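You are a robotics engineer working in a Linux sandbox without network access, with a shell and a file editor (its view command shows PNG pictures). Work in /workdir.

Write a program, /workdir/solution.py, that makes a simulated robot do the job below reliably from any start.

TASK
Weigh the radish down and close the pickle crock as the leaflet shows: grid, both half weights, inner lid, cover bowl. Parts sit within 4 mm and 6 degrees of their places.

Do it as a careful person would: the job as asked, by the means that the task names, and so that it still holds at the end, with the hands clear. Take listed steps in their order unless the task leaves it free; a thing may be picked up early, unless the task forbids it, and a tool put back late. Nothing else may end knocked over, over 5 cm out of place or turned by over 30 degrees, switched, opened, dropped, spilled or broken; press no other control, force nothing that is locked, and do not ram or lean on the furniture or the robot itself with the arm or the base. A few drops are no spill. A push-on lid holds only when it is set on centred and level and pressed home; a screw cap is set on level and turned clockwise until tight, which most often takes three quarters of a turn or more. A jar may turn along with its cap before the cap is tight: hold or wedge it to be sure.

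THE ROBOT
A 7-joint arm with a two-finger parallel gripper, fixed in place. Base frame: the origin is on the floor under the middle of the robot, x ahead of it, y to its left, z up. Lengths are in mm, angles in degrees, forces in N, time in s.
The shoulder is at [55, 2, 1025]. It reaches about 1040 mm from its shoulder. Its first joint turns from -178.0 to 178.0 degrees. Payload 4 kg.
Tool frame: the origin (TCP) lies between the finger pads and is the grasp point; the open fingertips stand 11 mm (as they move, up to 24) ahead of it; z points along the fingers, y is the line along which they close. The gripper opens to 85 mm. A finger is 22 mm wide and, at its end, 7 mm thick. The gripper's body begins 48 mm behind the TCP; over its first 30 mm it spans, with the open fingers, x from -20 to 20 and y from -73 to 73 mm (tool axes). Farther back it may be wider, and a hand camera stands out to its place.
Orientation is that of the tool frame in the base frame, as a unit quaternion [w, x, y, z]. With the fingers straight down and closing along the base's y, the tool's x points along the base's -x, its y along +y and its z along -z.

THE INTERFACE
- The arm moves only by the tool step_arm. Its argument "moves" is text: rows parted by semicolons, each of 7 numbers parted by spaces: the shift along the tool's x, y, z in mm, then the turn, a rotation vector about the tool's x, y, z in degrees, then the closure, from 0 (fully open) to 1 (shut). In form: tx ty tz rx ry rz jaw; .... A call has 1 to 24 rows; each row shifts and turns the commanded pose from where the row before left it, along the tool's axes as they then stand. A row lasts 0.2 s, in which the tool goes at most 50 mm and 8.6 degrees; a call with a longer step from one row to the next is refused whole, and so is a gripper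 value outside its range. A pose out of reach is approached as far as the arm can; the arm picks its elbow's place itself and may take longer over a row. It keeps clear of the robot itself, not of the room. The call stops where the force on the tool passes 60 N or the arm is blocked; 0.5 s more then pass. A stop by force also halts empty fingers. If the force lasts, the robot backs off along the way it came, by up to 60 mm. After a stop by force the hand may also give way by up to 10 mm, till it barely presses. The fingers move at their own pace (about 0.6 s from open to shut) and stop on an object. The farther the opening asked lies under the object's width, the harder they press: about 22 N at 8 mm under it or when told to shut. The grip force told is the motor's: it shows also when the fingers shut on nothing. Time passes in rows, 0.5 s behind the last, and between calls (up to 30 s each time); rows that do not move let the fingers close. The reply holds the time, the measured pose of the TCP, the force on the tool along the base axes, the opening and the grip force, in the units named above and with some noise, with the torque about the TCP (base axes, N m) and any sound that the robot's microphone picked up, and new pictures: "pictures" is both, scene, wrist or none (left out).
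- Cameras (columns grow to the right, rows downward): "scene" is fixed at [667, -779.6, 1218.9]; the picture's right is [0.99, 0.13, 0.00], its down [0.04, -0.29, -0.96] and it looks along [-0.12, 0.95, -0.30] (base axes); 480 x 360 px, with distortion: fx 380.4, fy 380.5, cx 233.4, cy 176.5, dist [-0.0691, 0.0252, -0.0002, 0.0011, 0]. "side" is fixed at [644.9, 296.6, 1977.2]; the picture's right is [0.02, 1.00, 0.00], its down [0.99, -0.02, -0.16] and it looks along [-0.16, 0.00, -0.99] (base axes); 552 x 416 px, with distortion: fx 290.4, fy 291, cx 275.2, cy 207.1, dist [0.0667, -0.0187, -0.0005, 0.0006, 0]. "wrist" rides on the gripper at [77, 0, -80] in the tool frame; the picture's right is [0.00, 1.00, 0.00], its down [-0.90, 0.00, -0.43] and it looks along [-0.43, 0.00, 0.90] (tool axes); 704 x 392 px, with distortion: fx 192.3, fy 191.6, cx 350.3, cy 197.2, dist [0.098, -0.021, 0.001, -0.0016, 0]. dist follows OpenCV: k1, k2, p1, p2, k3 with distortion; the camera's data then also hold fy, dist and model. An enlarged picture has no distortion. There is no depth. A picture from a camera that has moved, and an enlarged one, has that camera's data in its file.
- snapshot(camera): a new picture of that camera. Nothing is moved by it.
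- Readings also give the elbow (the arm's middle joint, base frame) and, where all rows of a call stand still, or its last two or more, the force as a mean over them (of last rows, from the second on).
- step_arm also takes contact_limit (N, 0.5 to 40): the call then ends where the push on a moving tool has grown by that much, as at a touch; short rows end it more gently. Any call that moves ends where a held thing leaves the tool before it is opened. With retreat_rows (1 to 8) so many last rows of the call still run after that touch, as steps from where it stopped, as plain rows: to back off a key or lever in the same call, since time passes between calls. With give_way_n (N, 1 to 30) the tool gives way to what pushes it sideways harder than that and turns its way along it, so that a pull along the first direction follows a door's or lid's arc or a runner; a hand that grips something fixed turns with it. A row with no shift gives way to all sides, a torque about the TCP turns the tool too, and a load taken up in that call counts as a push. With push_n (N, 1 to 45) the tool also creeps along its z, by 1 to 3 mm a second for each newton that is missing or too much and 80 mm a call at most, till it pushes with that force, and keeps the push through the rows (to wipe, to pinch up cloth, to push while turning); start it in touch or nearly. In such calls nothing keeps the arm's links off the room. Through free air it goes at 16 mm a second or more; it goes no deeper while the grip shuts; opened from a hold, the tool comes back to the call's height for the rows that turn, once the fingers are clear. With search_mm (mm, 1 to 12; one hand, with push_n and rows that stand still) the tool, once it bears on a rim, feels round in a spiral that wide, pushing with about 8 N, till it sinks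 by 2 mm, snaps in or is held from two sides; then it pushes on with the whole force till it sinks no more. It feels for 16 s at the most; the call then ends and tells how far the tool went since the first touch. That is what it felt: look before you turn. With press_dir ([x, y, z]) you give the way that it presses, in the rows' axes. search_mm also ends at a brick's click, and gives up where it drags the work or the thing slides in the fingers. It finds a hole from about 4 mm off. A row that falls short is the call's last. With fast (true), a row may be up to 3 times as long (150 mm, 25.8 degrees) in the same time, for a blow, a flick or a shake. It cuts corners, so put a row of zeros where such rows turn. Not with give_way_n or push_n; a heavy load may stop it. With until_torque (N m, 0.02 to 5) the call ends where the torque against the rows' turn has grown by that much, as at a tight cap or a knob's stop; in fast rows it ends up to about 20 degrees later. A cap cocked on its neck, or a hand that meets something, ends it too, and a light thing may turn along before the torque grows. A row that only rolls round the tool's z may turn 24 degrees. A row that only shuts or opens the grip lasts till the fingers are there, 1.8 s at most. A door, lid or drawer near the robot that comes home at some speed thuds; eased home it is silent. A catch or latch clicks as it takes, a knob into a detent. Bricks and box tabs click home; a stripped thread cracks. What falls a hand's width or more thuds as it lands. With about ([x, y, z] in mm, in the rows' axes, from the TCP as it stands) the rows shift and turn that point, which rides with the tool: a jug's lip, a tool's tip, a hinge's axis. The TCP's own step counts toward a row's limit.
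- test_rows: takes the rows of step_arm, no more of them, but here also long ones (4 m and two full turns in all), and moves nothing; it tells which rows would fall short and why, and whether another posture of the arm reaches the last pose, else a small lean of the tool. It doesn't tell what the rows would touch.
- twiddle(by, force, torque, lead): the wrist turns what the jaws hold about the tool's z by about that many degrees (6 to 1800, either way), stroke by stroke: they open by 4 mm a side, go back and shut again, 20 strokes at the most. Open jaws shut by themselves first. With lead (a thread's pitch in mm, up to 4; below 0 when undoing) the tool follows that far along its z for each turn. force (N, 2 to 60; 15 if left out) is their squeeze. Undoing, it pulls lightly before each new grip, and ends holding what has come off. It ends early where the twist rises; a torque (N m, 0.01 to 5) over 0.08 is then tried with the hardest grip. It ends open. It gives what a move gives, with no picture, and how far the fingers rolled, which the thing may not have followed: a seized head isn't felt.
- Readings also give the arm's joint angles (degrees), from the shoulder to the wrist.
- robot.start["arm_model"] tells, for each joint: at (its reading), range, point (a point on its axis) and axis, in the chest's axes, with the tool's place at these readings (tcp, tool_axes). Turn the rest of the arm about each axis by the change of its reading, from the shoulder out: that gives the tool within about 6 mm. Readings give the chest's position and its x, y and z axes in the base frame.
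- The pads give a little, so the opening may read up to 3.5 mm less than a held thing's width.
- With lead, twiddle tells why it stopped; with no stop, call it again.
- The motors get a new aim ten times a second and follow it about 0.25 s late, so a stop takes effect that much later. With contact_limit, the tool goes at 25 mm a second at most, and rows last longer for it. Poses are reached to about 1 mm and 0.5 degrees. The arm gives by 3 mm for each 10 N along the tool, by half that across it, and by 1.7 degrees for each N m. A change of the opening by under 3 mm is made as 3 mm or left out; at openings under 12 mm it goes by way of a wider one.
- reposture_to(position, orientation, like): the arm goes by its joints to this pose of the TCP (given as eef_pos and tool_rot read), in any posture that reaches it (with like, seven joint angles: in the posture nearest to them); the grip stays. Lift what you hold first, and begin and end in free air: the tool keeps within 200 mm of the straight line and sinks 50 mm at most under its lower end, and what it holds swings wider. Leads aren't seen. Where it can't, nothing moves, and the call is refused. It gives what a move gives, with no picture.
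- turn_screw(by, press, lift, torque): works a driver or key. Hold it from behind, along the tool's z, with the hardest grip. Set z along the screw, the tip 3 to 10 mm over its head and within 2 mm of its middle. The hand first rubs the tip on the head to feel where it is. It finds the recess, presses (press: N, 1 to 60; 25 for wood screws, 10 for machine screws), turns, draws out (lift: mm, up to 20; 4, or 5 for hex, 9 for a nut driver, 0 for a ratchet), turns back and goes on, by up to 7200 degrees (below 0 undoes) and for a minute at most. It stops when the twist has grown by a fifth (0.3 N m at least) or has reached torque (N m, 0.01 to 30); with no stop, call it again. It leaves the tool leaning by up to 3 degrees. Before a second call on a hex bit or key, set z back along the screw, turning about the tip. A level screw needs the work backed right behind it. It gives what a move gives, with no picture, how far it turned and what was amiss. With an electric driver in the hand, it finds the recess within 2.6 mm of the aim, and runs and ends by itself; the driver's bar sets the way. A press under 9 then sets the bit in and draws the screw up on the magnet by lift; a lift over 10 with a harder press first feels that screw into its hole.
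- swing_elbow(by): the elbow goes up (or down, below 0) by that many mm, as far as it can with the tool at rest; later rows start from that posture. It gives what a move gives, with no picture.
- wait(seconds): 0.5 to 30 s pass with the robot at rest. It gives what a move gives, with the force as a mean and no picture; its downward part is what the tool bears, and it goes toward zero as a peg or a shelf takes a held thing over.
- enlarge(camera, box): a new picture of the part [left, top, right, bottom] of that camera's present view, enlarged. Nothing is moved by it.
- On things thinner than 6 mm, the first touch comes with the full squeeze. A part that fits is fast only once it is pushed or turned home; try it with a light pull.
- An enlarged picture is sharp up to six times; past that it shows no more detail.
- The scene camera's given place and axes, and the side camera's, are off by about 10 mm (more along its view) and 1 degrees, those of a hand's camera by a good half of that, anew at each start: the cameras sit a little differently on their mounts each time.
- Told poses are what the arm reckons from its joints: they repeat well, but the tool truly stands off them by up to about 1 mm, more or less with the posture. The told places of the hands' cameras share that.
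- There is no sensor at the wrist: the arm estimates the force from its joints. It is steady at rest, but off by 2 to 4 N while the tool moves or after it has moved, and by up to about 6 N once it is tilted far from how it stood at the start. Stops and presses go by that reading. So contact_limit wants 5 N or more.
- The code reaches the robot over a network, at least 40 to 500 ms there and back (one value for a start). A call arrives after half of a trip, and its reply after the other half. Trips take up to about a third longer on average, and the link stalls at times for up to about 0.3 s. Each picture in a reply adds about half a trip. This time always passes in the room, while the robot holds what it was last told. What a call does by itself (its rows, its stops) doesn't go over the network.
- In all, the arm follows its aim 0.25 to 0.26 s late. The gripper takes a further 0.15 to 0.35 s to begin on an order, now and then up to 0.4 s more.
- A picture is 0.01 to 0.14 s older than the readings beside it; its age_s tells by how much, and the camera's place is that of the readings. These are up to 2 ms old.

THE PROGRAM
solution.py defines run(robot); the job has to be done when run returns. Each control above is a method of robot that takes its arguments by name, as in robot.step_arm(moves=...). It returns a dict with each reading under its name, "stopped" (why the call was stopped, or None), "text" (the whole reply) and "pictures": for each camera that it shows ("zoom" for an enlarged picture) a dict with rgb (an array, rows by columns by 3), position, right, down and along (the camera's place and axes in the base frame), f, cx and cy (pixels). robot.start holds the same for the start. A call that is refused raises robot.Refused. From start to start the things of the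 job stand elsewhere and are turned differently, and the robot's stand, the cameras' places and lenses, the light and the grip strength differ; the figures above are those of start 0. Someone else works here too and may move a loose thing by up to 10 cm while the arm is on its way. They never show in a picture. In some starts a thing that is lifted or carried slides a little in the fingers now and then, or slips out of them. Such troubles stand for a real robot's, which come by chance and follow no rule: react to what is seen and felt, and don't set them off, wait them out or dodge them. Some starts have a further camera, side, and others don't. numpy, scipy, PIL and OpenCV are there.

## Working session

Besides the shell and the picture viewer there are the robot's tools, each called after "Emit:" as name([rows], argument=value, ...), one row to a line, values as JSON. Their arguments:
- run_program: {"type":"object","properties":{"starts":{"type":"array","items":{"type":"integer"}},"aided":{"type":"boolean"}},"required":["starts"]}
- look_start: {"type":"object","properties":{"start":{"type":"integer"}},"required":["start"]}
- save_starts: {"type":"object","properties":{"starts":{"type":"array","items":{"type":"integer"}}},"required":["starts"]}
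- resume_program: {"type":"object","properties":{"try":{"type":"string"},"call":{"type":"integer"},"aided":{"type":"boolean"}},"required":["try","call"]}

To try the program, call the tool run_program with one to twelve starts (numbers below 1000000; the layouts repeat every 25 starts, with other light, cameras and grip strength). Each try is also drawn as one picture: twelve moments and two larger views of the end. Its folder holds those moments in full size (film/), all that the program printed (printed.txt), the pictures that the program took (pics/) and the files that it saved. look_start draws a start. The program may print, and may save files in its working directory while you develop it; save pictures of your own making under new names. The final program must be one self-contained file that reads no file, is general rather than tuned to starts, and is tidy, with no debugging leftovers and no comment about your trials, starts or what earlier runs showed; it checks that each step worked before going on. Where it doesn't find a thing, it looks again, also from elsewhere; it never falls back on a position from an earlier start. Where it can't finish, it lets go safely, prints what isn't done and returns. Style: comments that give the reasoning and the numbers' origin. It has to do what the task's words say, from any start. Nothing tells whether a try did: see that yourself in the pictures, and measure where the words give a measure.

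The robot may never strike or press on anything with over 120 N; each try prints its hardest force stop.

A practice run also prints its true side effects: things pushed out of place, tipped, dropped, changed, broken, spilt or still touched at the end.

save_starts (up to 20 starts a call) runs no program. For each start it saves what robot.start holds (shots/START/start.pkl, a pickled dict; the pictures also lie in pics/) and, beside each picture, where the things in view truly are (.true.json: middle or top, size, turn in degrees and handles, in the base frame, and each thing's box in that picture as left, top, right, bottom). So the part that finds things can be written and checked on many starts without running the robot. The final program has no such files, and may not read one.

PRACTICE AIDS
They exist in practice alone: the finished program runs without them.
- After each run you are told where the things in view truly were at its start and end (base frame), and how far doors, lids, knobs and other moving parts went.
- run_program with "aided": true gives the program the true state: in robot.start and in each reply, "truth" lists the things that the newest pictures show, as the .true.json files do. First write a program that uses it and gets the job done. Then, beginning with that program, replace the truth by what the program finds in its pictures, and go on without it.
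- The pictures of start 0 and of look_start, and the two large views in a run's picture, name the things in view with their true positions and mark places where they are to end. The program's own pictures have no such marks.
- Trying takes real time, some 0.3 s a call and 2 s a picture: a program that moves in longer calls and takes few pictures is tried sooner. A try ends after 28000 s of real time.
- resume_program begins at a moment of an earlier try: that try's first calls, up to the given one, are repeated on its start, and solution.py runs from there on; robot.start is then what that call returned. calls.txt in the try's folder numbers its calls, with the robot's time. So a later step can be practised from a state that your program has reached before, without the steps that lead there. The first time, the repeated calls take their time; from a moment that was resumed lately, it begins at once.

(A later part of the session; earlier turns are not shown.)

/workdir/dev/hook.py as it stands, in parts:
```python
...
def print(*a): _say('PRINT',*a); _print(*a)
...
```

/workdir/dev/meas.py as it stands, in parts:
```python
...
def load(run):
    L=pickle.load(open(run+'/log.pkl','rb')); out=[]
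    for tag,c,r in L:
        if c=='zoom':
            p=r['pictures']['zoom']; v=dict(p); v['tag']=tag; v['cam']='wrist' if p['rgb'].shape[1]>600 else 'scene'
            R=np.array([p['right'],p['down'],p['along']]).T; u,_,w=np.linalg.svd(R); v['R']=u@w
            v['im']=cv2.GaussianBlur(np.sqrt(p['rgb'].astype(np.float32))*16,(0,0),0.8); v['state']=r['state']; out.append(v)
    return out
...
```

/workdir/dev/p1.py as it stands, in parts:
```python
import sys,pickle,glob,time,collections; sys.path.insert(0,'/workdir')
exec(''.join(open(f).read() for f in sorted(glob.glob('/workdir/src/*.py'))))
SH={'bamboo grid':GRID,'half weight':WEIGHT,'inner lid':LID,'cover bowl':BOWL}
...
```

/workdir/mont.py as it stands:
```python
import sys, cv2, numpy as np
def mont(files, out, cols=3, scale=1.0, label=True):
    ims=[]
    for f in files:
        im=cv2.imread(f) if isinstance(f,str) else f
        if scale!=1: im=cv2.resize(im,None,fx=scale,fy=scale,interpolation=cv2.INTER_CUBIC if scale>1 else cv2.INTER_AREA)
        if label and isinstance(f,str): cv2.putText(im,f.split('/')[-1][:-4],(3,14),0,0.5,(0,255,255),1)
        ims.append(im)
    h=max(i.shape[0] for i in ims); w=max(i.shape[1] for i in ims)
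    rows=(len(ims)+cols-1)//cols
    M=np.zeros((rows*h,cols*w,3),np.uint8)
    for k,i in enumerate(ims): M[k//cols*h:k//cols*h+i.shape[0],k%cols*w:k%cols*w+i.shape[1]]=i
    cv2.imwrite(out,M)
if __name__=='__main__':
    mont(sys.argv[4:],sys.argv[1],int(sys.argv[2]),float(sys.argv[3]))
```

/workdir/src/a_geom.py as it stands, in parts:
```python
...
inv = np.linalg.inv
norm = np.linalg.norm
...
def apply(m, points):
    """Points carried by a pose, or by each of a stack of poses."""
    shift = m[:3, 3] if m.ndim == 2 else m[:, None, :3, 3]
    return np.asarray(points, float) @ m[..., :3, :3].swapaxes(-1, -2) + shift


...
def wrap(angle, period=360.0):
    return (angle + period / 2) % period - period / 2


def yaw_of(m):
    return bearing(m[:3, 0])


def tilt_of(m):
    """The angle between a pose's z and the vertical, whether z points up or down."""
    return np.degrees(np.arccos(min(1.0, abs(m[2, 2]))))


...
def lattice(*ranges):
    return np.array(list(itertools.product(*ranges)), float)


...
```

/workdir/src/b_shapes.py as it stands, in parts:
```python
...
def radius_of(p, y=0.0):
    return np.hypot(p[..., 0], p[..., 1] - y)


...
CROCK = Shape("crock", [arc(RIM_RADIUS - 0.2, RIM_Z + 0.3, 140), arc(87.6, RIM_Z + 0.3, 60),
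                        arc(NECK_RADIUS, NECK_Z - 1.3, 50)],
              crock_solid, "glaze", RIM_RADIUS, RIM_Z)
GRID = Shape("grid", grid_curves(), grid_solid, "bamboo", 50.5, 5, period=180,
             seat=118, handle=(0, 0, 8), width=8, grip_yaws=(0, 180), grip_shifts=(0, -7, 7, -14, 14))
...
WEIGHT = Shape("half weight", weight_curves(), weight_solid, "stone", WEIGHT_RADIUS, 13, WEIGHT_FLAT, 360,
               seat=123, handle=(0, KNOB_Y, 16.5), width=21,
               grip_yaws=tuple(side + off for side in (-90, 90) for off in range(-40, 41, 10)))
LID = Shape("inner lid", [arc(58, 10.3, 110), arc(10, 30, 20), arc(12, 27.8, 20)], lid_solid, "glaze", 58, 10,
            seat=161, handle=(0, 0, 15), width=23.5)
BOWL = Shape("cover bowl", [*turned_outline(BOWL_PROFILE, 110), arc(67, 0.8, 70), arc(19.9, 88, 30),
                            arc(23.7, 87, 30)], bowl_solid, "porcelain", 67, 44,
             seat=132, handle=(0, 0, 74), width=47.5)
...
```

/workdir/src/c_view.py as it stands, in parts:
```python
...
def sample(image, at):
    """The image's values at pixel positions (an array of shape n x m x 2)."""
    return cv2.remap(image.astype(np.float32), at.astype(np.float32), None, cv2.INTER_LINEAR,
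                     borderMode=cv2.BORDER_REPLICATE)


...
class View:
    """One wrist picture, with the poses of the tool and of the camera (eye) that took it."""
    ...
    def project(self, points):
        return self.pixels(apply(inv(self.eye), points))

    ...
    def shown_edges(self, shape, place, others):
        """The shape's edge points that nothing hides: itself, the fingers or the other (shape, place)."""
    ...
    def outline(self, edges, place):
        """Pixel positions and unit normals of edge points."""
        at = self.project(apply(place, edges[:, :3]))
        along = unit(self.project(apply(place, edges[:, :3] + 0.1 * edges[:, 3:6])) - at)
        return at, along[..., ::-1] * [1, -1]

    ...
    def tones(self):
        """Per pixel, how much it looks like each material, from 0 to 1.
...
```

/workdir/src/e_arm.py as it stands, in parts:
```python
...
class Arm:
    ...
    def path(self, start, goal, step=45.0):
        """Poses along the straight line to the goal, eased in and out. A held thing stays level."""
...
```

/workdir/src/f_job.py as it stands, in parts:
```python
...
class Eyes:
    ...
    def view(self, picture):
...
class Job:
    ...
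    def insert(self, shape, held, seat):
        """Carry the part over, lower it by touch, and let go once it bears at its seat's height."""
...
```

Emit:
run_program(starts=[2002,2006,2007,2009,2010,2011,2012,2013], aided=true)

```text
start 2002: the program ran to its end; ended at 291 s after 162 calls; force stops 0; side effects: none; picture: runs/017_start2002/film.png
truly, at the start (base frame, mm): bamboo grid middle [249.0, 444.0, 754.0], turned -25.0 degrees; half weight middle [250.0, 631.0, 756.0], turned 24.0 degrees; half weight middle [123.0, 590.0, 756.0], turned 98.0 degrees; inner lid middle [320.0, 207.0, 755.0], turned -171.0 degrees; cover bowl middle [601.0, 75.0, 784.0], turned 97.0 degrees; pickle crock middle [445.0, 375.0, 824.0], turned -45.0 degrees
truly, at the end (base frame, mm): bamboo grid middle [446.0, 376.0, 872.0], turned 135.0 degrees; half weight middle [426.0, 356.0, 879.0], turned 135.0 degrees; half weight middle [466.0, 396.0, 879.0], turned -45.0 degrees; inner lid middle [445.0, 375.0, 916.0], turned -153.0 degrees; cover bowl middle [445.0, 375.0, 916.0], turned 143.0 degrees; pickle crock middle [445.0, 375.0, 824.0], turned -45.0 degrees
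Trouble with the half weight: the fingers read 0 mm, so they do not hold its handle.
The radish is weighed down and the crock is closed.

start 2006: the program ran to its end; ended at 260 s after 134 calls; force stops 0; side effects: none; picture: runs/017_start2006/film.png
truly, at the start (base frame, mm): bamboo grid middle [446.0, 55.0, 754.0], turned 96.0 degrees; half weight middle [544.0, 196.0, 756.0], turned -78.0 degrees; half weight middle [492.0, 319.0, 756.0], turned 135.0 degrees; inner lid middle [546.0, -351.0, 755.0], turned -80.0 degrees; cover bowl middle [543.0, -583.0, 784.0], turned 68.0 degrees; pickle crock middle [480.0, -150.0, 824.0], turned -90.0 degrees
truly, at the end (base frame, mm): bamboo grid middle [480.0, -150.0, 872.0], turned -90.0 degrees; half weight middle [509.0, -150.0, 879.0], turned -90.0 degrees; half weight middle [453.0, -150.0, 879.0], turned 90.0 degrees; inner lid middle [480.0, -150.0, 916.0], turned -84.0 degrees; cover bowl middle [481.0, -150.0, 916.0], turned 99.0 degrees; pickle crock middle [480.0, -150.0, 824.0], turned -90.0 degrees
Trouble with the grid: it is no longer where it was.
The radish is weighed down and the crock is closed.

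start 2007: the program ran to its end; ended at 302 s after 183 calls; force stops 0; side effects: none; picture: runs/017_start2007/film.png
truly, at the start (base frame, mm): bamboo grid middle [437.0, -25.0, 754.0], turned -173.0 degrees; half weight middle [661.0, 146.0, 756.0], turned 171.0 degrees; half weight middle [462.0, 246.0, 756.0], turned 113.0 degrees; inner lid middle [562.0, -223.0, 755.0], turned -178.0 degrees; cover bowl middle [492.0, -427.0, 784.0], turned 176.0 degrees
truly, at the end (base frame, mm): bamboo grid middle [630.0, 0.0, 872.0], turned 90.0 degrees; half weight middle [602.0, 0.0, 879.0], turned 90.0 degrees; half weight middle [658.0, 1.0, 879.0], turned -89.0 degrees; inner lid middle [629.0, 0.0, 916.0], turned -146.0 degrees; cover bowl middle [631.0, -1.0, 916.0], turned -152.0 degrees; pickle crock middle [630.0, 0.0, 824.0], turned -90.0 degrees
Trouble with the half weight: it would not line up with the crock.
The half weight stopped 40 mm over its seat.
Trouble with the cover bowl: the fingers read 3 mm, so they do not hold its handle.
The radish is weighed down and the crock is closed.

start 2009: the program ran to its end; ended at 252 s after 117 calls; force stops 0; side effects: none; picture: runs/017_start2009/film.png
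truly, at the start (base frame, mm): bamboo grid middle [247.0, 359.0, 754.0], turned 79.0 degrees; half weight middle [327.0, 503.0, 756.0], turned 128.0 degrees; half weight middle [56.0, 508.0, 756.0], turned -48.0 degrees; inner lid middle [517.0, 38.0, 755.0], turned 10.0 degrees; cover bowl middle [693.0, 136.0, 784.0], turned 66.0 degrees; pickle crock middle [516.0, 304.0, 824.0], turned -45.0 degrees
truly, at the end (base frame, mm): bamboo grid middle [515.0, 306.0, 872.0], turned -45.0 degrees; half weight middle [537.0, 325.0, 879.0], turned -45.0 degrees; half weight middle [496.0, 285.0, 879.0], turned 135.0 degrees; inner lid middle [517.0, 38.0, 755.0], turned 13.0 degrees; cover bowl middle [516.0, 304.0, 916.0], turned 111.0 degrees; pickle crock middle [516.0, 304.0, 824.0], turned -45.0 degrees
Trouble with the inner lid: the fingers read 0 mm, so they do not hold its handle.
The radish is weighed down and the crock is closed.

start 2010: the program ran to its end; ended at 214 s after 121 calls; force stops 0; side effects: none; picture: runs/017_start2010/film.png
truly, at the start (base frame, mm): bamboo grid middle [271.0, 291.0, 754.0], turned 83.0 degrees; half weight middle [171.0, 549.0, 756.0], turned -12.0 degrees; half weight middle [136.0, 722.0, 756.0], turned 57.0 degrees; inner lid middle [386.0, 111.0, 755.0], turned -21.0 degrees; cover bowl middle [602.0, 11.0, 784.0], turned 122.0 degrees; pickle crock middle [410.0, 410.0, 824.0], turned -45.0 degrees
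truly, at the end (base frame, mm): bamboo grid middle [411.0, 410.0, 872.0], turned 134.0 degrees; half weight middle [430.0, 430.0, 879.0], turned -46.0 degrees; half weight middle [391.0, 390.0, 879.0], turned 132.0 degrees; inner lid middle [410.0, 411.0, 916.0], turned -6.0 degrees; cover bowl middle [410.0, 411.0, 916.0], turned 168.0 degrees; pickle crock middle [410.0, 410.0, 824.0], turned -45.0 degrees
The radish is weighed down and the crock is closed.

start 2011: the program ran to its end; ended at 231 s after 123 calls; force stops 0; side effects: none; picture: runs/017_start2011/film.png
truly, at the start (base frame, mm): bamboo grid middle [217.0, 399.0, 754.0], turned 73.0 degrees; half weight middle [355.0, 517.0, 756.0], turned -90.0 degrees; half weight middle [120.0, 492.0, 756.0], turned 22.0 degrees; inner lid middle [363.0, 135.0, 755.0], turned -22.0 degrees; cover bowl middle [721.0, -10.0, 784.0], turned 132.0 degrees; pickle crock middle [445.0, 375.0, 824.0], turned -45.0 degrees
truly, at the end (base frame, mm): bamboo grid middle [446.0, 376.0, 872.0], turned -46.0 degrees; half weight middle [426.0, 356.0, 879.0], turned 134.0 degrees; half weight middle [467.0, 395.0, 879.0], turned -47.0 degrees; inner lid middle [445.0, 375.0, 916.0], turned -7.0 degrees; cover bowl middle [445.0, 374.0, 916.0], turned 177.0 degrees; pickle crock middle [445.0, 375.0, 824.0], turned -45.0 degrees
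The radish is weighed down and the crock is closed.

start 2012: the program ran to its end; ended at 225 s after 122 calls; force stops 0; side effects: none; picture: runs/017_start2012/film.png
truly, at the start (base frame, mm): bamboo grid middle [308.0, 69.0, 754.0], turned 96.0 degrees; half weight middle [399.0, 213.0, 756.0], turned 62.0 degrees; half weight middle [328.0, 379.0, 756.0], turned -30.0 degrees; inner lid middle [331.0, -351.0, 755.0], turned -37.0 degrees; cover bowl middle [552.0, -313.0, 784.0], turned -73.0 degrees; pickle crock middle [480.0, -100.0, 824.0], turned -90.0 degrees
truly, at the end (base frame, mm): bamboo grid middle [481.0, -100.0, 872.0], turned -89.0 degrees; half weight middle [453.0, -101.0, 879.0], turned 90.0 degrees; half weight middle [509.0, -99.0, 879.0], turned -89.0 degrees; inner lid middle [480.0, -100.0, 916.0], turned 26.0 degrees; cover bowl middle [481.0, -100.0, 916.0], turned -42.0 degrees; pickle crock middle [480.0, -100.0, 824.0], turned -90.0 degrees
The radish is weighed down and the crock is closed.

start 2013: the program ran to its end; ended at 239 s after 138 calls; force stops 0; side effects: none; picture: runs/017_start2013/film.png
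truly, at the start (base frame, mm): bamboo grid middle [280.0, 586.0, 754.0], turned -59.0 degrees; half weight middle [145.0, 429.0, 756.0], turned 128.0 degrees; half weight middle [150.0, 658.0, 756.0], turned -45.0 degrees; inner lid middle [605.0, 326.0, 755.0], turned 161.0 degrees; cover bowl middle [561.0, 69.0, 784.0], turned -50.0 degrees; pickle crock middle [410.0, 410.0, 824.0], turned -45.0 degrees
truly, at the end (base frame, mm): bamboo grid middle [412.0, 410.0, 872.0], turned -45.0 degrees; half weight middle [430.0, 431.0, 879.0], turned -45.0 degrees; half weight middle [391.0, 391.0, 879.0], turned 133.0 degrees; inner lid middle [410.0, 410.0, 916.0], turned 173.0 degrees; cover bowl middle [410.0, 410.0, 916.0], turned -2.0 degrees; pickle crock middle [410.0, 410.0, 824.0], turned -45.0 degrees
Trouble with the cover bowl: the fingers read 14 mm, so they do not hold its handle.
The radish is weighed down and the crock is closed.
```

```bash
cd /workdir/runs && grep -B3 -A8 "PRINT Trouble" 017_start2009/dev.txt | cut -c1-200; echo; grep -E "fit.* half|PRINT" 017_start2007/dev.txt | cut -c1-190; echo;  grep -B4 -A12 "PRINT Trouble with the cover" 017_start2007/dev.txt 017_start2013/dev.txt -h| cut -c1-200
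```

```text
   t 195.8 8 to [516.2  38.4 778.6] got [515.4, 38.5, 778.7] F [-0.1, 0.9, 0.2] w 44.1 J [ 11  41   9 104 -10  36   4] 8 
   t 197.7 2 to [515.9  38.5 778.6] got [515.3, 38.6, 778.8] F [0.5, 0.6, 0.1] w 23.1 J [ 11  41   9 104 -10  36   4]  
   t 199.8 14 to [516.2  38.4 981.6] got [516.1, 38.3, 873.7] F [-1.0, 0.2, -1.3] w 0.0 J [13 31 12 99 -8 50  3]  stopped in row 7: the held thing left the tool; the commanded pose is now the measured
PRINT Trouble with the inner lid: the fingers read 0 mm, so they do not hold its handle.
   t 201.0 2 to [516.1  38.3 873.7] got [516.2, 38.3, 873.7] F [-0.6, -0.1, -1.7] w 0.0 J [13 31 12 99 -8 51  3]  
   t 202.9 2 to [516.1  38.3 873.7] got [516.2, 38.3, 873.7] F [-0.5, 0.0, -1.7] w 31.9 J [13 31 12 99 -8 51  3]  
   t 206.2 12 to [ 516.2   38.3 1039.5] got [516.1, 38.0, 1039.5] F [0.4, 0.8, -0.8] w 31.9 J [14 21 14 82 -5 78  0]  
   t 208.8 8 to [ 475.   278.1 1039.5] got [474.6, 278.9, 1039.4] F [0.2, 0.4, -1.0] w 31.9 J [34 27  0 72  0 81  0]  
likeness inner lid 0.40
  fit37 inner lid [514.9 305.1 897.2] yaw 135.0 tilt 0.4 share 0.85 150 moved [ 0.1 -0.3 -3.3] [-0.2 -0.3  0. ] 0.2s ERR [ -2.1 267.1 157.2] dyaw 0.0 ttilt 0
  fit38 crock [514.7 304.9 739.5] yaw 135.0 tilt 0.0 share 1.00 208 moved [0.1 0.1 0. ] [0. 0. 0.] 0.2s ERR [-1.3  0.9 -0.5] dyaw -0.0 ttilt 0
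is_seated ('inner lid', '[  0.   -0.4 157.7] yaw 0.0 tilt 0.4', True)

  fit11 half weight [666.4 173.5 740.1] yaw 172.2 tilt 0.0 share 0.69 174 moved [-3.8  1.3  0. ] [0.  0.  7.2] 0.2s ERR [1.7 0.3 0.1] dyaw 1.2 ttilt 0
  fit12 half weight [665.9 173.5 740.1] yaw 171.4 tilt 0.0 share 0.93 174 moved [0.5 0.1 0. ] [ 0.   0.  -0.9] 0.1s ERR [0.7 0.3 0.1] dyaw 0.4 ttilt 0
  fit13 half weight [631.    1.2 945.1] yaw 90.4 tilt 6.5 share 0.76 144 moved [-1.4  0.1  1.6] [0.1 6.5 0.1] 0.2s ERR [-0.1  1.  -2. ] dyaw 0.4 ttilt 0
  fit15 half weight [629.9   1.1 922.5] yaw 90.2 tilt 0.4 share 0.76 144 moved [ 0.  -0.  -0.1] [-0.1  0.3  0. ] 0.1s ERR [ 0.3  1.1 -1.7] dyaw 0.2 ttilt 6
  fit18 half weight [630.2   1.1 862.5] yaw 88.6 tilt 1.3 share 0.94 104 moved [ 0.1 -0.4 -0.5] [ 0.5 -1.2 -1.8] 0.2s ERR [ 0.8  1.4 -0.2] dyaw -1.4 ttilt 0
  fit22 half weight [487.4 257.4 740.1] yaw 113.1 tilt 0.0 share 0.76 174 moved [-1.5  0.4  0. ] [ 0.   0.  -6.9] 0.3s ERR [0.1 0.7 0.1] dyaw 0.1 ttilt 0
  fit23 half weight [487.6 257.7 740.1] yaw 113.4 tilt 0.0 share 0.83 174 moved [ 0.2 -0.3  0. ] [0.  0.  0.3] 0.2s ERR [0.4 0.8 0.1] dyaw 0.4 ttilt 0
  fit24 half weight [630.6  -0.2 945.3] yaw -87.4 tilt 4.9 share 0.84 143 moved [-1.1  0.7 -0.1] [ 0.1  5.  -2.1] 0.2s ERR [ 0.3  0.4 -0. ] dyaw -0.4 ttilt 1
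  fit26 half weight [632.5  -0.2 919.5] yaw -88.3 tilt 6.5 share 0.92 147 moved [ 1.9 -0.4 -0.2] [-0.2 -6.3 -1.2] 0.2s ERR [-0.8 -0.2  0.3] dyaw -0.3 ttilt 6
  fit28 half weight [630.6  -0.  924.9] yaw -90.8 tilt 6.0 share 0.85 142 moved [-1.7  0.3  0.1] [0.2 6.  1.2] 0.2s ERR [0.6 0.  0.1] dyaw -0.8 ttilt 1
  fit30 half weight [633.3  -0.5 919.5] yaw -88.4 tilt 5.9 share 0.91 147 moved [ 1.7 -0.4 -0. ] [-0.2 -6.  -1.2] 0.1s ERR [-0.9 -0.3  0.1] dyaw 0.6 ttilt 5
  fit32 half weight [631.    0.1 924.1] yaw -90.4 tilt 5.9 share 0.85 142 moved [-1.7  0.3  0.2] [0.1 6.1 1.2] 0.2s ERR [-0.   0.3  0.3] dyaw -0.4 ttilt 1
PRINT Trouble with the half weight: it would not line up with the crock.
  fit37 half weight [486.5 259.4 740.1] yaw 118.5 tilt 0.0 share 0.73 174 moved [1.  0.3 0. ] [ 0.   0.  -1.5] 0.3s ERR [ 0.4 -0.8  0.1] dyaw 1.5 ttilt 0
  fit38 half weight [486.2 259.9 740.1] yaw 116.9 tilt 0.0 share 0.80 174 moved [0.7 0.  0. ] [ 0.   0.  -1.6] 0.1s ERR [-0.3  0.5  0.1] dyaw -0.1 ttilt 0
  fit39 half weight [631.6   1.  944.3] yaw -90.3 tilt 5.2 share 0.82 143 moved [-1.4  0.2  0.5] [-0.7  5.1  0.8] 0.2s ERR [ 0.4  0.1 -0.2] dyaw -0.3 ttilt 0
  fit41 half weight [631.6   0.6 922.6] yaw -89.6 tilt 0.5 share 0.86 142 moved [ 0.3 -0.1 -0.7] [-0.4 -0.1 -0.1] 0.2s ERR [0.2 0.6 0.5] dyaw -0.6 ttilt 5
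PRINT The half weight stopped 40 mm over its seat.
  fit43 half weight [634.3  -0.2 940.1] yaw -88.7 tilt 6.8 share 0.83 147 moved [1.5 0.1 0.3] [ 0.9 -7.  -0.7] 0.2s ERR [-0.3 -0.1  0.1] dyaw 0.3 ttilt 6
  fit45 half weight [631.7  -0.2 925.8] yaw -90.6 tilt 6.1 share 0.82 143 moved [-1.7 -0.  -0. ] [-0.1  5.9  1.1] 0.2s ERR [ 0.7 -0.  -0. ] dyaw -0.6 ttilt 1
  fit47 half weight [632.3   0.3 922.7] yaw -89.7 tilt 0.6 share 0.83 143 moved [-0.1 -0.   0.2] [-0.   0.2  0. ] 0.2s ERR [ 1.   0.4 -0.6] dyaw -0.7 ttilt 5
  fit50 half weight [630.6   0.5 861.9] yaw -89.3 tilt 0.7 share 0.94 144 moved [-0.1 -0.6 -1.2] [-0.  -0.7  0.5] 0.2s ERR [ 0.1  0.  -1.1] dyaw -0.3 ttilt 0
PRINT Trouble with the cover bowl: the fingers read 3 mm, so they do not hold its handle.
PRINT The radish is weighed down and the crock is closed.

   t 252.6 1 to [ 492.8 -427.3  865.6] got [493.7, -427.4, 866.0] F [0.0, 0.6, -0.9] w 68.4 J [-27  53  39  65 -32  72  34]  
   t 254.9 9 to [ 492.8 -427.3  835.6] got [493.5, -427.3, 835.7] F [-1.1, 1.0, -0.3] w 68.4 J [-27  55  39  67 -34  69  36] 8 
   t 256.8 2 to [ 493.  -427.3  835.6] got [493.5, -427.5, 835.7] F [-1.0, 0.4, -1.0] w 47.7 J [-27  55  39  67 -34  69  36]  
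   t 258.6 14 to [ 492.8 -427.3 1038.6] got [492.7, -427.6, 930.3] F [0.7, 0.3, -2.3] w 3.2 J [-28  49  40  60 -30  80  32]  stopped in row 7: the held thing left the tool; the commanded pose is now t
PRINT Trouble with the cover bowl: the fingers read 3 mm, so they do not hold its handle.
   t 259.5 2 to [ 492.7 -427.6  930.3] got [492.7, -427.7, 930.3] F [0.6, 0.4, -2.3] w 0.0 J [-28  49  40  60 -30  80  32]  
   t 261.1 2 to [ 492.7 -427.6  930.3] got [492.7, -427.7, 930.3] F [0.7, 0.4, -2.4] w 55.7 J [-28  49  40  60 -30  80  32]  
   t 263.0 7 to [ 492.7 -427.7 1040.1] got [492.2, -427.6, 1040.0] F [2.2, 0.8, -1.9] w 55.7 J [-32  46  40  43 -28  97  28]  
   t 266.1 12 to [ 582.3    0.2 1040.1] got [582.2, 0.9, 1039.8] F [0.3, 1.9, -1.1] w 55.7 J [ 19  32  35  68 -18  85  13]  
likeness cover bowl 0.07
  fit65 crock [630.6   0.2 740.1] yaw 90.5 tilt 0.0 share 1.00 200 moved [ 0.  -0.3  0. ] [0. 0. 0.] 0.1s ERR [0.6 0.2 0.1] dyaw -0.0 ttilt 0
   t 269.6 12 to [ 458.6 -393.9 1040.1] got [459.1, -393.5, 1039.2] F [1.2, 0.1, -2.1] w 55.7 J [-24  40  46  59 -27  91  18]  
   t 270.8 2 to [ 423.3 -358.9 1040.1] got [423.5, -358.9, 1039.6] F [0.7, 1.0, -0.9] w 55.7 J [-19  33  47  71 -23  86  18]  
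  fit66 cover bowl [ 461.4 -393.4  740.1] yaw 0.0 tilt 0.0 share 0.83 170 moved [2.7 0.1 0. ] [0. 0. 0.] 0.3s ERR [0.4 0.6 0.1] dyaw 0.0 ttilt 0
inspect ('cover bowl', array([ 493., -428.,  740.]), '[ 461.4 -393.4  740.1] yaw 0.0 tilt 0.0')
plan ('cover bowl', 'grip yaw -30 pitch 0', 'seat', '[630.6   0.2 872.1] yaw 30.5 tilt 0.0')
   t 272.5 2 to [ 461.4 -393.4 1038.6] got [461.7, -393.8, 1037.8] F [-0.8, 2.3, -2.1] w 67.6 J [-26  40  41  58 -25  91  30]  
--
   t 190.7 1 to [560.5  69.  865. ] got [560.4, 68.6, 865.7] F [-0.4, 0.6, 0.7] w 67.5 J [ 21  38  22  90 -16  55   6]  
   t 193.1 9 to [560.5  69.  835. ] got [560.1, 69.1, 835.0] F [-0.3, 1.0, 1.0] w 67.5 J [ 20  40  21  92 -18  51   7] 8 
   t 195.1 2 to [560.4  69.  835. ] got [560.4, 68.8, 835.2] F [0.6, 1.0, 0.9] w 48.0 J [ 21  40  21  92 -17  51   6]  
   t 196.7 14 to [ 560.5   69.  1038. ] got [560.1, 69.2, 921.3] F [-0.2, 1.0, -0.1] w 14.4 J [ 23  34  24  87 -15  63   5]  stopped in row 6: the held thing left the tool; the commanded pose is now t
PRINT Trouble with the cover bowl: the fingers read 14 mm, so they do not hold its handle.
   t 197.6 2 to [560.1  69.2 921.3] got [560.2, 69.3, 921.2] F [-0.4, 0.9, 0.1] w 0.0 J [ 23  34  24  86 -15  63   5]  
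   t 199.2 2 to [560.1  69.2 921.3] got [560.2, 69.3, 921.2] F [-0.3, 0.9, 0.1] w 56.0 J [ 23  34  24  86 -15  63   5]  
   t 201.3 8 to [ 560.2   69.3 1039.5] got [559.6, 68.7, 1039.7] F [-0.3, 1.1, -0.5] w 56.0 J [ 22  28  25  73 -11  82   2]  
   t 204.0 10 to [ 378.4  373.5 1039.5] got [378.7, 374.7, 1039.3] F [1.0, -0.3, -0.1] w 56.0 J [55 26  8 75 -3 80  3]  
likeness cover bowl 0.04
  fit44 crock [409.5 410.1 739.5] yaw 135.0 tilt 0.0 share 1.00 200 moved [ 0.1 -0.1  0. ] [0. 0. 0.] 0.1s ERR [-0.5  0.1 -0.5] dyaw -0.0 ttilt 0
   t 206.9 10 to [ 512.6   62.6 1039.5] got [513.1, 62.4, 1039.3] F [0.0, 2.0, -0.8] w 56.0 J [24 22 24 82 -9 78  9]  
  fit45 cover bowl [559.8  69.7 739.5] yaw 0.0 tilt 0.0 share 0.80 170 moved [1.1 0.6 0. ] [0. 0. 0.] 0.2s ERR [-1.2  0.7 -0.5] dyaw -0.0 ttilt 0
inspect ('cover bowl', array([560.,  69., 739.]), '[559.8  69.7 739.5] yaw 0.0 tilt 0.0')
plan ('cover bowl', 'grip yaw 0 pitch 0', 'seat', '[409.5 410.1 871.5] yaw 45.0 tilt 0.0')
   t 209.0 2 to [ 559.8   69.7 1038. ] got [560.5, 70.1, 1038.1] F [-1.2, -0.1, -0.1] w 68.0 J [ 23  28  25  72 -12  82   2]  
   t 215.9 13 to [559.8  69.7 880. ] got [560.4, 70.1, 879.4] F [-0.8, 0.8, 0.8] w 68.0 J [ 22  37  23  89 -16  57   6] 12 
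```

```bash
cd /workdir && cat > dev/load.py <<'E'
import sys,pickle,glob,time,collections,os; sys.path.insert(0,'/workdir')
exec(''.join(open(f).read() for f in sorted(glob.glob('/workdir/src/*.py'))))
np.set_printoptions(suppress=True,linewidth=200,legacy='1.25')
SH={s.name:s for s in (CROCK,GRID,WEIGHT,LID,BOWL)}
MID={GRID:14,WEIGHT:16,LID:15,BOWL:44,CROCK:84}
def view_of(r):
    v=View(dict(rgb=r['rgb'],f=r['focal'][0],fy=r['focal'][1],cx=r['centre'][0],cy=r['centre'][1],dist=r['lens']),r['tool'],inv(r['tool'])@r['eye'],r['opening']); return v
def truth_of(r,P,shape=None):
    shape=shape or SH[r['shape']]
    if not r.get('truth'): return None
    c=apply(P,[[0,27.5*(shape is WEIGHT),MID[shape]]])[0]
    T=[t for t in (r['truth']['things'] if isinstance(r['truth'],dict) else r['truth']) if shape.name in t['name']]
    if not T: return None
    T=min(T,key=lambda t:norm(c-t['centre'])); return c-T['centre'],wrap(yaw_of(P)-T['yaw'],shape.period or 1e-9),T['tilt'],T
def records(pat):
    for d in sorted(glob.glob('/workdir/runs/'+pat)):
        if os.path.exists(d+'/fits.pkl'):
            for n,r in enumerate(pickle.load(open(d+'/fits.pkl','rb'))): r['id']=os.path.basename(d)+f'/{n}'; yield r
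def draw(v,things,text=''):
    im=(255*(v.rgb[...,::-1]/255.)**.7).astype(np.uint8).copy()
    for shape,P,others in things:
        e=v.shown_edges(shape,P,others)
        if len(e):
            for q in v.outline(e,P)[0]: cv2.circle(im,tuple(int(x) for x in np.round(q*16)),10,(0,255,0),-1,cv2.LINE_AA,4)
    cv2.putText(im,text,(4,36),0,.55,(0,255,255),1); return im
def sheet(ims,cols,scale,out='/workdir/tmp/m.png'):
    ims=[cv2.resize(i,None,fx=scale,fy=scale,interpolation=cv2.INTER_AREA if scale<1 else cv2.INTER_CUBIC) for i in ims]
    while len(ims)%cols: ims.append(0*ims[0])
    cv2.imwrite(out,np.vstack([np.hstack(ims[i:i+cols]) for i in range(0,len(ims),cols)]))
E
cat > dev/e1.py <<'E'
exec(open('/workdir/dev/load.py').read())
last=None
for r in records('01[5-7]*'):
    if r.get('kind') or r['shape'] in('fingers','crock'): continue
    if r['pivot'] is not None and last=='table':
        t=truth_of(r,r['place'])
        if t: 
            e=t[0]@r['tool'][:3,:3]
            print(r['id'],r['shape'],'prior-truth (tool axes)',e.round(1),'dyaw %.1f'%t[1],'true tilt',t[2],'fit tilt %.1f'%tilt_of(r['result']))
    last='hand' if r['pivot'] is not None else 'table'
E
python3 dev/e1.py; cd runs/017_start2007;  python3 ../../mont.py /workdir/tmp/m.png 2 1 fit013.jpg fit015.jpg fit024.jpg fit026.jpg
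```

```text
015_start2002/5 grid prior-truth (tool axes) [ 0.6 -0.9 -5. ] dyaw 0.1 true tilt 1 fit tilt 0.2
015_start2004/5 grid prior-truth (tool axes) [0.9 0.5 0.7] dyaw 0.1 true tilt 0 fit tilt 0.4
015_start2009/5 grid prior-truth (tool axes) [ -1.5   0.9 -10.5] dyaw -0.1 true tilt 2 fit tilt 1.8
015_start2010/5 grid prior-truth (tool axes) [-0.9 -1.3  0.1] dyaw -0.2 true tilt 0 fit tilt 1.0
015_start2011/5 grid prior-truth (tool axes) [-0.2 -0.5 -0. ] dyaw -0.2 true tilt 0 fit tilt 0.5
015_start2012/5 grid prior-truth (tool axes) [ 0.6 -0.4 -0.7] dyaw -0.3 true tilt 0 fit tilt 0.3
016_start2004/5 grid prior-truth (tool axes) [0.7 1.4 1.2] dyaw 0.1 true tilt 0 fit tilt 0.3
016_start2004/17 half weight prior-truth (tool axes) [-0.2  1.5  0.1] dyaw 5.7 true tilt 0 fit tilt 4.1
016_start2004/33 half weight prior-truth (tool axes) [ 1.1 -0.3  1. ] dyaw 0.2 true tilt 0 fit tilt 1.3
016_start2004/43 inner lid prior-truth (tool axes) [0.  0.4 0.5] dyaw -0.0 true tilt 0 fit tilt 0.5
016_start2004/52 cover bowl prior-truth (tool axes) [0.2 0.5 0.7] dyaw -0.0 true tilt 0 fit tilt 0.2
017_start2002/5 grid prior-truth (tool axes) [ 0.2 -0.5  1.5] dyaw 0.3 true tilt 0 fit tilt 0.4
017_start2002/19 half weight prior-truth (tool axes) [-0.   1.5  0.8] dyaw -0.2 true tilt 1 fit tilt 4.1
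017_start2002/30 half weight prior-truth (tool axes) [-0.9  1.1  0.4] dyaw -2.9 true tilt 1 fit tilt 1.1
017_start2002/40 inner lid prior-truth (tool axes) [-0.3  1.3 -1.4] dyaw -0.0 true tilt 0 fit tilt 0.1
017_start2002/49 cover bowl prior-truth (tool axes) [ 0.8  0.4 -2.2] dyaw 0.0 true tilt 0 fit tilt 0.3
017_start2006/9 grid prior-truth (tool axes) [ 0.3  0.  -0.5] dyaw -0.4 true tilt 0 fit tilt 0.6
017_start2006/17 half weight prior-truth (tool axes) [ 0.6  0.  -0.4] dyaw -6.3 true tilt 1 fit tilt 2.9
017_start2006/28 half weight prior-truth (tool axes) [ 1.   0.  -0.1] dyaw -0.6 true tilt 0 fit tilt 5.1
017_start2006/38 inner lid prior-truth (tool axes) [ 0.7 -0.6 -0.8] dyaw 0.0 true tilt 0 fit tilt 0.3
017_start2006/47 cover bowl prior-truth (tool axes) [ 0.2 -1.6 -3. ] dyaw 0.0 true tilt 1 fit tilt 0.7
017_start2007/5 grid prior-truth (tool axes) [-0.7 -1.  -0.3] dyaw -0.4 true tilt 0 fit tilt 0.8
017_start2007/13 half weight prior-truth (tool axes) [ 0.6 -1.   0.4] dyaw 0.5 true tilt 0 fit tilt 6.5
017_start2007/24 half weight prior-truth (tool axes) [-0.1 -0.4 -0. ] dyaw -2.6 true tilt 1 fit tilt 4.9
017_start2007/39 half weight prior-truth (tool axes) [ 0.1 -0.3 -0.5] dyaw 0.4 true tilt 0 fit tilt 5.2
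017_start2007/55 inner lid prior-truth (tool axes) [ 0.3 -0.3  2.5] dyaw 0.0 true tilt 0 fit tilt 0.4
017_start2007/68 cover bowl prior-truth (tool axes) [ 0.8 -0.6 -7. ] dyaw -0.0 true tilt 0 fit tilt 0.5
017_start2009/5 grid prior-truth (tool axes) [-0.8 -0.  -3.5] dyaw 0.2 true tilt 0 fit tilt 0.3
017_start2009/13 half weight prior-truth (tool axes) [ 0.1 -1.   1.4] dyaw 0.5 true tilt 0 fit tilt 3.7
017_start2009/24 half weight prior-truth (tool axes) [0.1 1.5 0.5] dyaw -0.4 true tilt 0 fit tilt 4.2
017_start2009/41 cover bowl prior-truth (tool axes) [-0.5 -1.4  0.6] dyaw -0.0 true tilt 0 fit tilt 0.3
017_start2010/5 grid prior-truth (tool axes) [-0.2 -1.1  0.4] dyaw -0.2 true tilt 0 fit tilt 0.7
017_start2010/13 half weight prior-truth (tool axes) [ 1.  -0.6  0.2] dyaw -0.2 true tilt 0 fit tilt 5.0
017_start2010/24 half weight prior-truth (tool axes) [-1.1 -0.5  0.9] dyaw 0.2 true tilt 0 fit tilt 1.3
017_start2010/34 inner lid prior-truth (tool axes) [ 0.1 -0.6  0.4] dyaw -0.0 true tilt 0 fit tilt 0.5
017_start2010/43 cover bowl prior-truth (tool axes) [-0.5  0.8 -0. ] dyaw 0.0 true tilt 0 fit tilt 0.5
017_start2011/5 grid prior-truth (tool axes) [-0.9 -1.3  0.5] dyaw 0.2 true tilt 0 fit tilt 0.5
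017_start2011/13 half weight prior-truth (tool axes) [ 0.2 -0.2  2.4] dyaw -0.4 true tilt 0 fit tilt 4.3
017_start2011/24 half weight prior-truth (tool axes) [-0.8 -0.9  2.2] dyaw 9.4 true tilt 1 fit tilt 1.3
017_start2011/36 inner lid prior-truth (tool axes) [ 1.7 -1.4 -0.2] dyaw -0.0 true tilt 0 fit tilt 0.4
017_start2011/45 cover bowl prior-truth (tool axes) [-0.4 -0.7 -0. ] dyaw -0.0 true tilt 0 fit tilt 0.3
017_start2012/5 grid prior-truth (tool axes) [ 0.1 -0.3  0.6] dyaw -0.3 true tilt 0 fit tilt 0.3
017_start2012/13 half weight prior-truth (tool axes) [-0.9  0.7  0.6] dyaw -3.5 true tilt 1 fit tilt 2.0
017_start2012/24 half weight prior-truth (tool axes) [ 0.5  0.6 -0.3] dyaw 0.2 true tilt 0 fit tilt 5.1
017_start2012/34 inner lid prior-truth (tool axes) [ 0.4 -0.1 -0.8] dyaw -0.0 true tilt 0 fit tilt 0.3
017_start2012/43 cover bowl prior-truth (tool axes) [ 0.9 -0.5  0.4] dyaw -0.0 true tilt 0 fit tilt 0.8
017_start2013/5 grid prior-truth (tool axes) [-1.2 -0.8  0.1] dyaw -0.1 true tilt 0 fit tilt 0.6
017_start2013/13 half weight prior-truth (tool axes) [-0.6  0.5  0.4] dyaw 0.0 true tilt 0 fit tilt 4.7
017_start2013/24 half weight prior-truth (tool axes) [-1.   0.5  0.5] dyaw -0.2 true tilt 0 fit tilt 1.4
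017_start2013/34 inner lid prior-truth (tool axes) [ 0.2  0.3 -0.3] dyaw -0.0 true tilt 0 fit tilt 0.3
017_start2013/47 cover bowl prior-truth (tool axes) [-0.   0.3 -0. ] dyaw 0.0 true tilt 0 fit tilt 0.5
```

View /workdir/tmp/m.png

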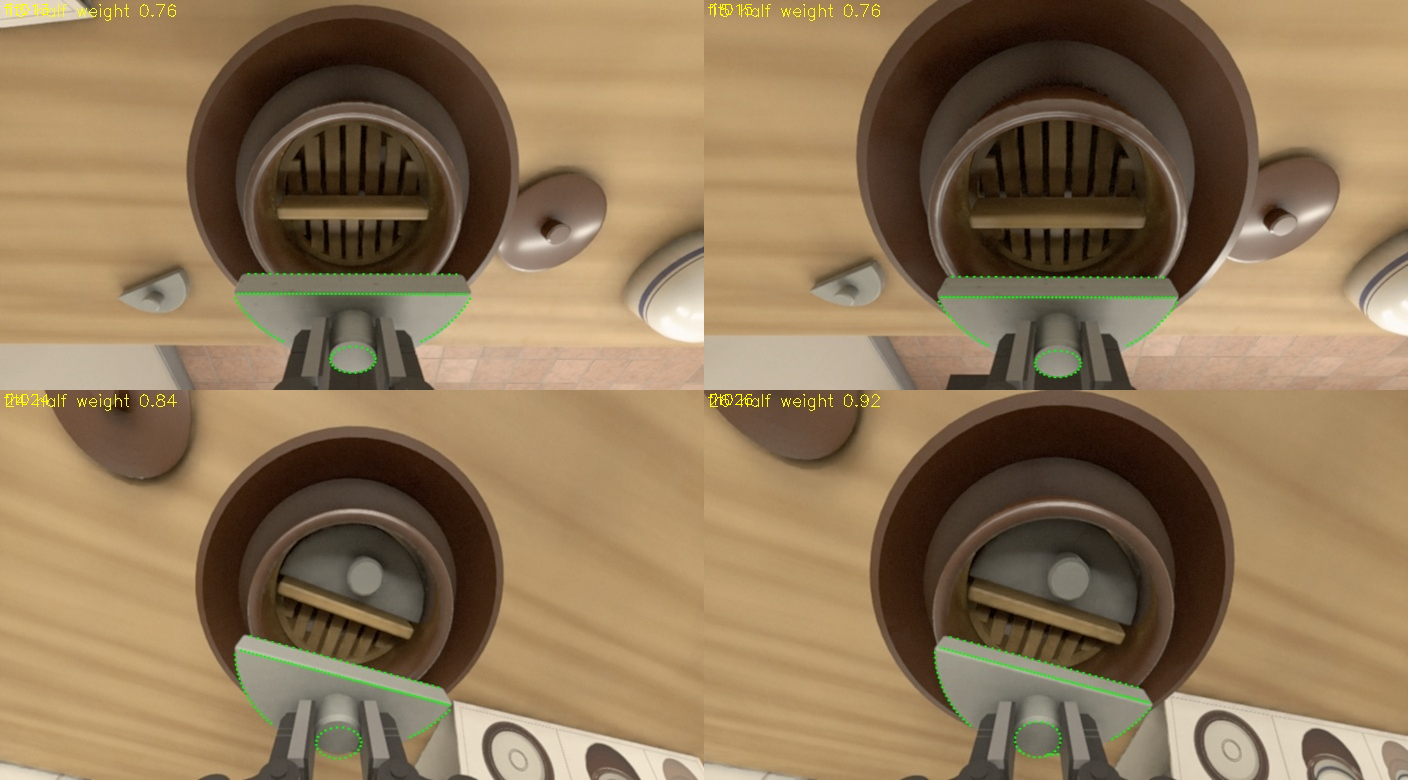

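```bash
cd /workdir && cat > dev/e2.py <<'E'
exec(open('/workdir/dev/load.py').read())
def lk(view,mat,shape,place):
    points = lattice(range(-60, 61, 4), range(-60, 61, 4), [shape.level])
    points = points[(radius_of(points) < 0.75 * shape.radius) & (points[:, 1] > shape.flat + 8)]
    return sample(view.tones[mat], view.project(apply(place, points))[None]).mean()
rows=collections.defaultdict(list); prev=None
for r in records(sys.argv[1]):
    if r.get('kind')=='wide':
        sh=SH[r['shape']]; v=view_of(r)
        f=lambda v: ' '.join('%.2f'%lk(v,m,sh,r['place']) for m in ('stone','glaze','porcelain','wood'))
        if sh in (LID,BOWL) and prev and prev[0]!=r['shape'] : rows[r['shape']].append(r['id'][:16]+' now '+f(v)+' | before '+f(prev[1]))
        elif sh is WEIGHT: rows['w'].append('%.2f'%lk(v,'stone',sh,r['place']))
        prev=r['shape'],v
print(sorted(rows.pop('w')))
for k in rows: print(k,'stone glaze porcelain wood'); print('\n'.join(rows[k]))
E
python3 dev/e2.py '01[3-7]*'
```

```text
['0.00', '0.00', '0.00', '0.00', '0.00', '0.00', '0.00', '0.00', '0.00', '0.00', '0.00', '0.00', '0.00', '0.00', '0.00', '0.00', '0.00', '0.00', '0.00', '0.00', '0.00', '0.00', '0.00', '0.00', '0.00', '0.66', '0.72', '0.73', '0.76', '0.79', '0.79', '0.79', '0.82', '0.83', '0.83', '0.83', '0.84', '0.84', '0.84', '0.85', '0.85', '0.86', '0.86', '0.87', '0.89', '0.89', '0.89', '0.91', '0.91', '0.91', '0.91', '0.92', '0.92', '0.92', '0.92', '0.92', '0.92', '0.93', '0.96']
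inner lid stone glaze porcelain wood
013_start2000/40 now 0.08 0.90 0.04 0.00 | before 0.48 0.46 0.04 0.09
013_start2008/40 now 0.11 0.86 0.08 0.00 | before 0.47 0.44 0.04 0.07
014_start2001/44 now 0.06 0.92 0.04 0.00 | before 0.46 0.42 0.03 0.10
014_start2002/43 now 0.07 0.90 0.05 0.00 | before 0.47 0.46 0.03 0.10
014_start2003/38 now 0.07 0.92 0.03 0.00 | before 0.42 0.47 0.02 0.09
014_start2004/38 now 0.11 0.86 0.06 0.00 | before 0.48 0.40 0.03 0.10
014_start2005/39 now 0.09 0.87 0.06 0.00 | before 0.46 0.39 0.03 0.10
014_start2014/45 now 0.08 0.87 0.07 0.00 | before 0.48 0.44 0.03 0.08
016_start2004/47 now 0.09 0.90 0.04 0.00 | before 0.50 0.36 0.04 0.10
017_start2002/44 now 0.05 0.94 0.02 0.00 | before 0.45 0.42 0.03 0.10
017_start2006/42 now 0.06 0.94 0.02 0.00 | before 0.52 0.35 0.05 0.10
017_start2007/59 now 0.05 0.94 0.02 0.00 | before 0.41 0.46 0.03 0.10
017_start2009/36 now 0.50 0.40 0.05 0.10 | before 0.50 0.39 0.05 0.10
017_start2010/38 now 0.04 0.95 0.01 0.00 | before 0.39 0.43 0.01 0.10
017_start2011/40 now 0.07 0.94 0.02 0.00 | before 0.44 0.44 0.03 0.11
017_start2012/38 now 0.09 0.90 0.05 0.01 | before 0.47 0.40 0.04 0.10
017_start2013/38 now 0.03 0.98 0.00 0.00 | before 0.34 0.50 0.02 0.09
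cover bowl stone glaze porcelain wood
013_start2000/49 now 0.81 0.02 0.70 0.00 | before 0.12 0.85 0.08 0.00
013_start2008/45 now 0.13 0.83 0.08 0.00 | before 0.13 0.83 0.08 0.00
014_start2001/53 now 0.72 0.01 0.82 0.00 | before 0.09 0.87 0.07 0.00
014_start2002/48 now 0.87 0.02 0.79 0.00 | before 0.08 0.87 0.08 0.00
014_start2003/47 now 0.89 0.03 0.69 0.00 | before 0.11 0.88 0.05 0.00
014_start2004/55 now 0.74 0.01 0.80 0.00 | before 0.16 0.80 0.10 0.00
014_start2005/48 now 0.70 0.01 0.81 0.00 | before 0.13 0.82 0.09 0.00
014_start2014/56 now 0.73 0.02 0.79 0.00 | before 0.11 0.83 0.09 0.00
016_start2004/56 now 0.57 0.01 0.87 0.00 | before 0.12 0.84 0.09 0.00
017_start2002/53 now 0.78 0.01 0.82 0.00 | before 0.07 0.89 0.06 0.00
017_start2006/51 now 0.55 0.01 0.87 0.00 | before 0.08 0.89 0.06 0.00
017_start2007/64 now 0.08 0.88 0.07 0.00 | before 0.07 0.89 0.06 0.00
017_start2009/45 now 0.61 0.01 0.87 0.00 | before 0.38 0.54 0.03 0.07
017_start2010/47 now 0.78 0.01 0.79 0.00 | before 0.09 0.89 0.06 0.00
017_start2011/49 now 0.71 0.01 0.83 0.00 | before 0.11 0.88 0.06 0.00
017_start2012/47 now 0.54 0.00 0.88 0.00 | before 0.09 0.86 0.08 0.01
017_start2013/43 now 0.09 0.91 0.04 0.00 | before 0.09 0.91 0.04 0.00
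```

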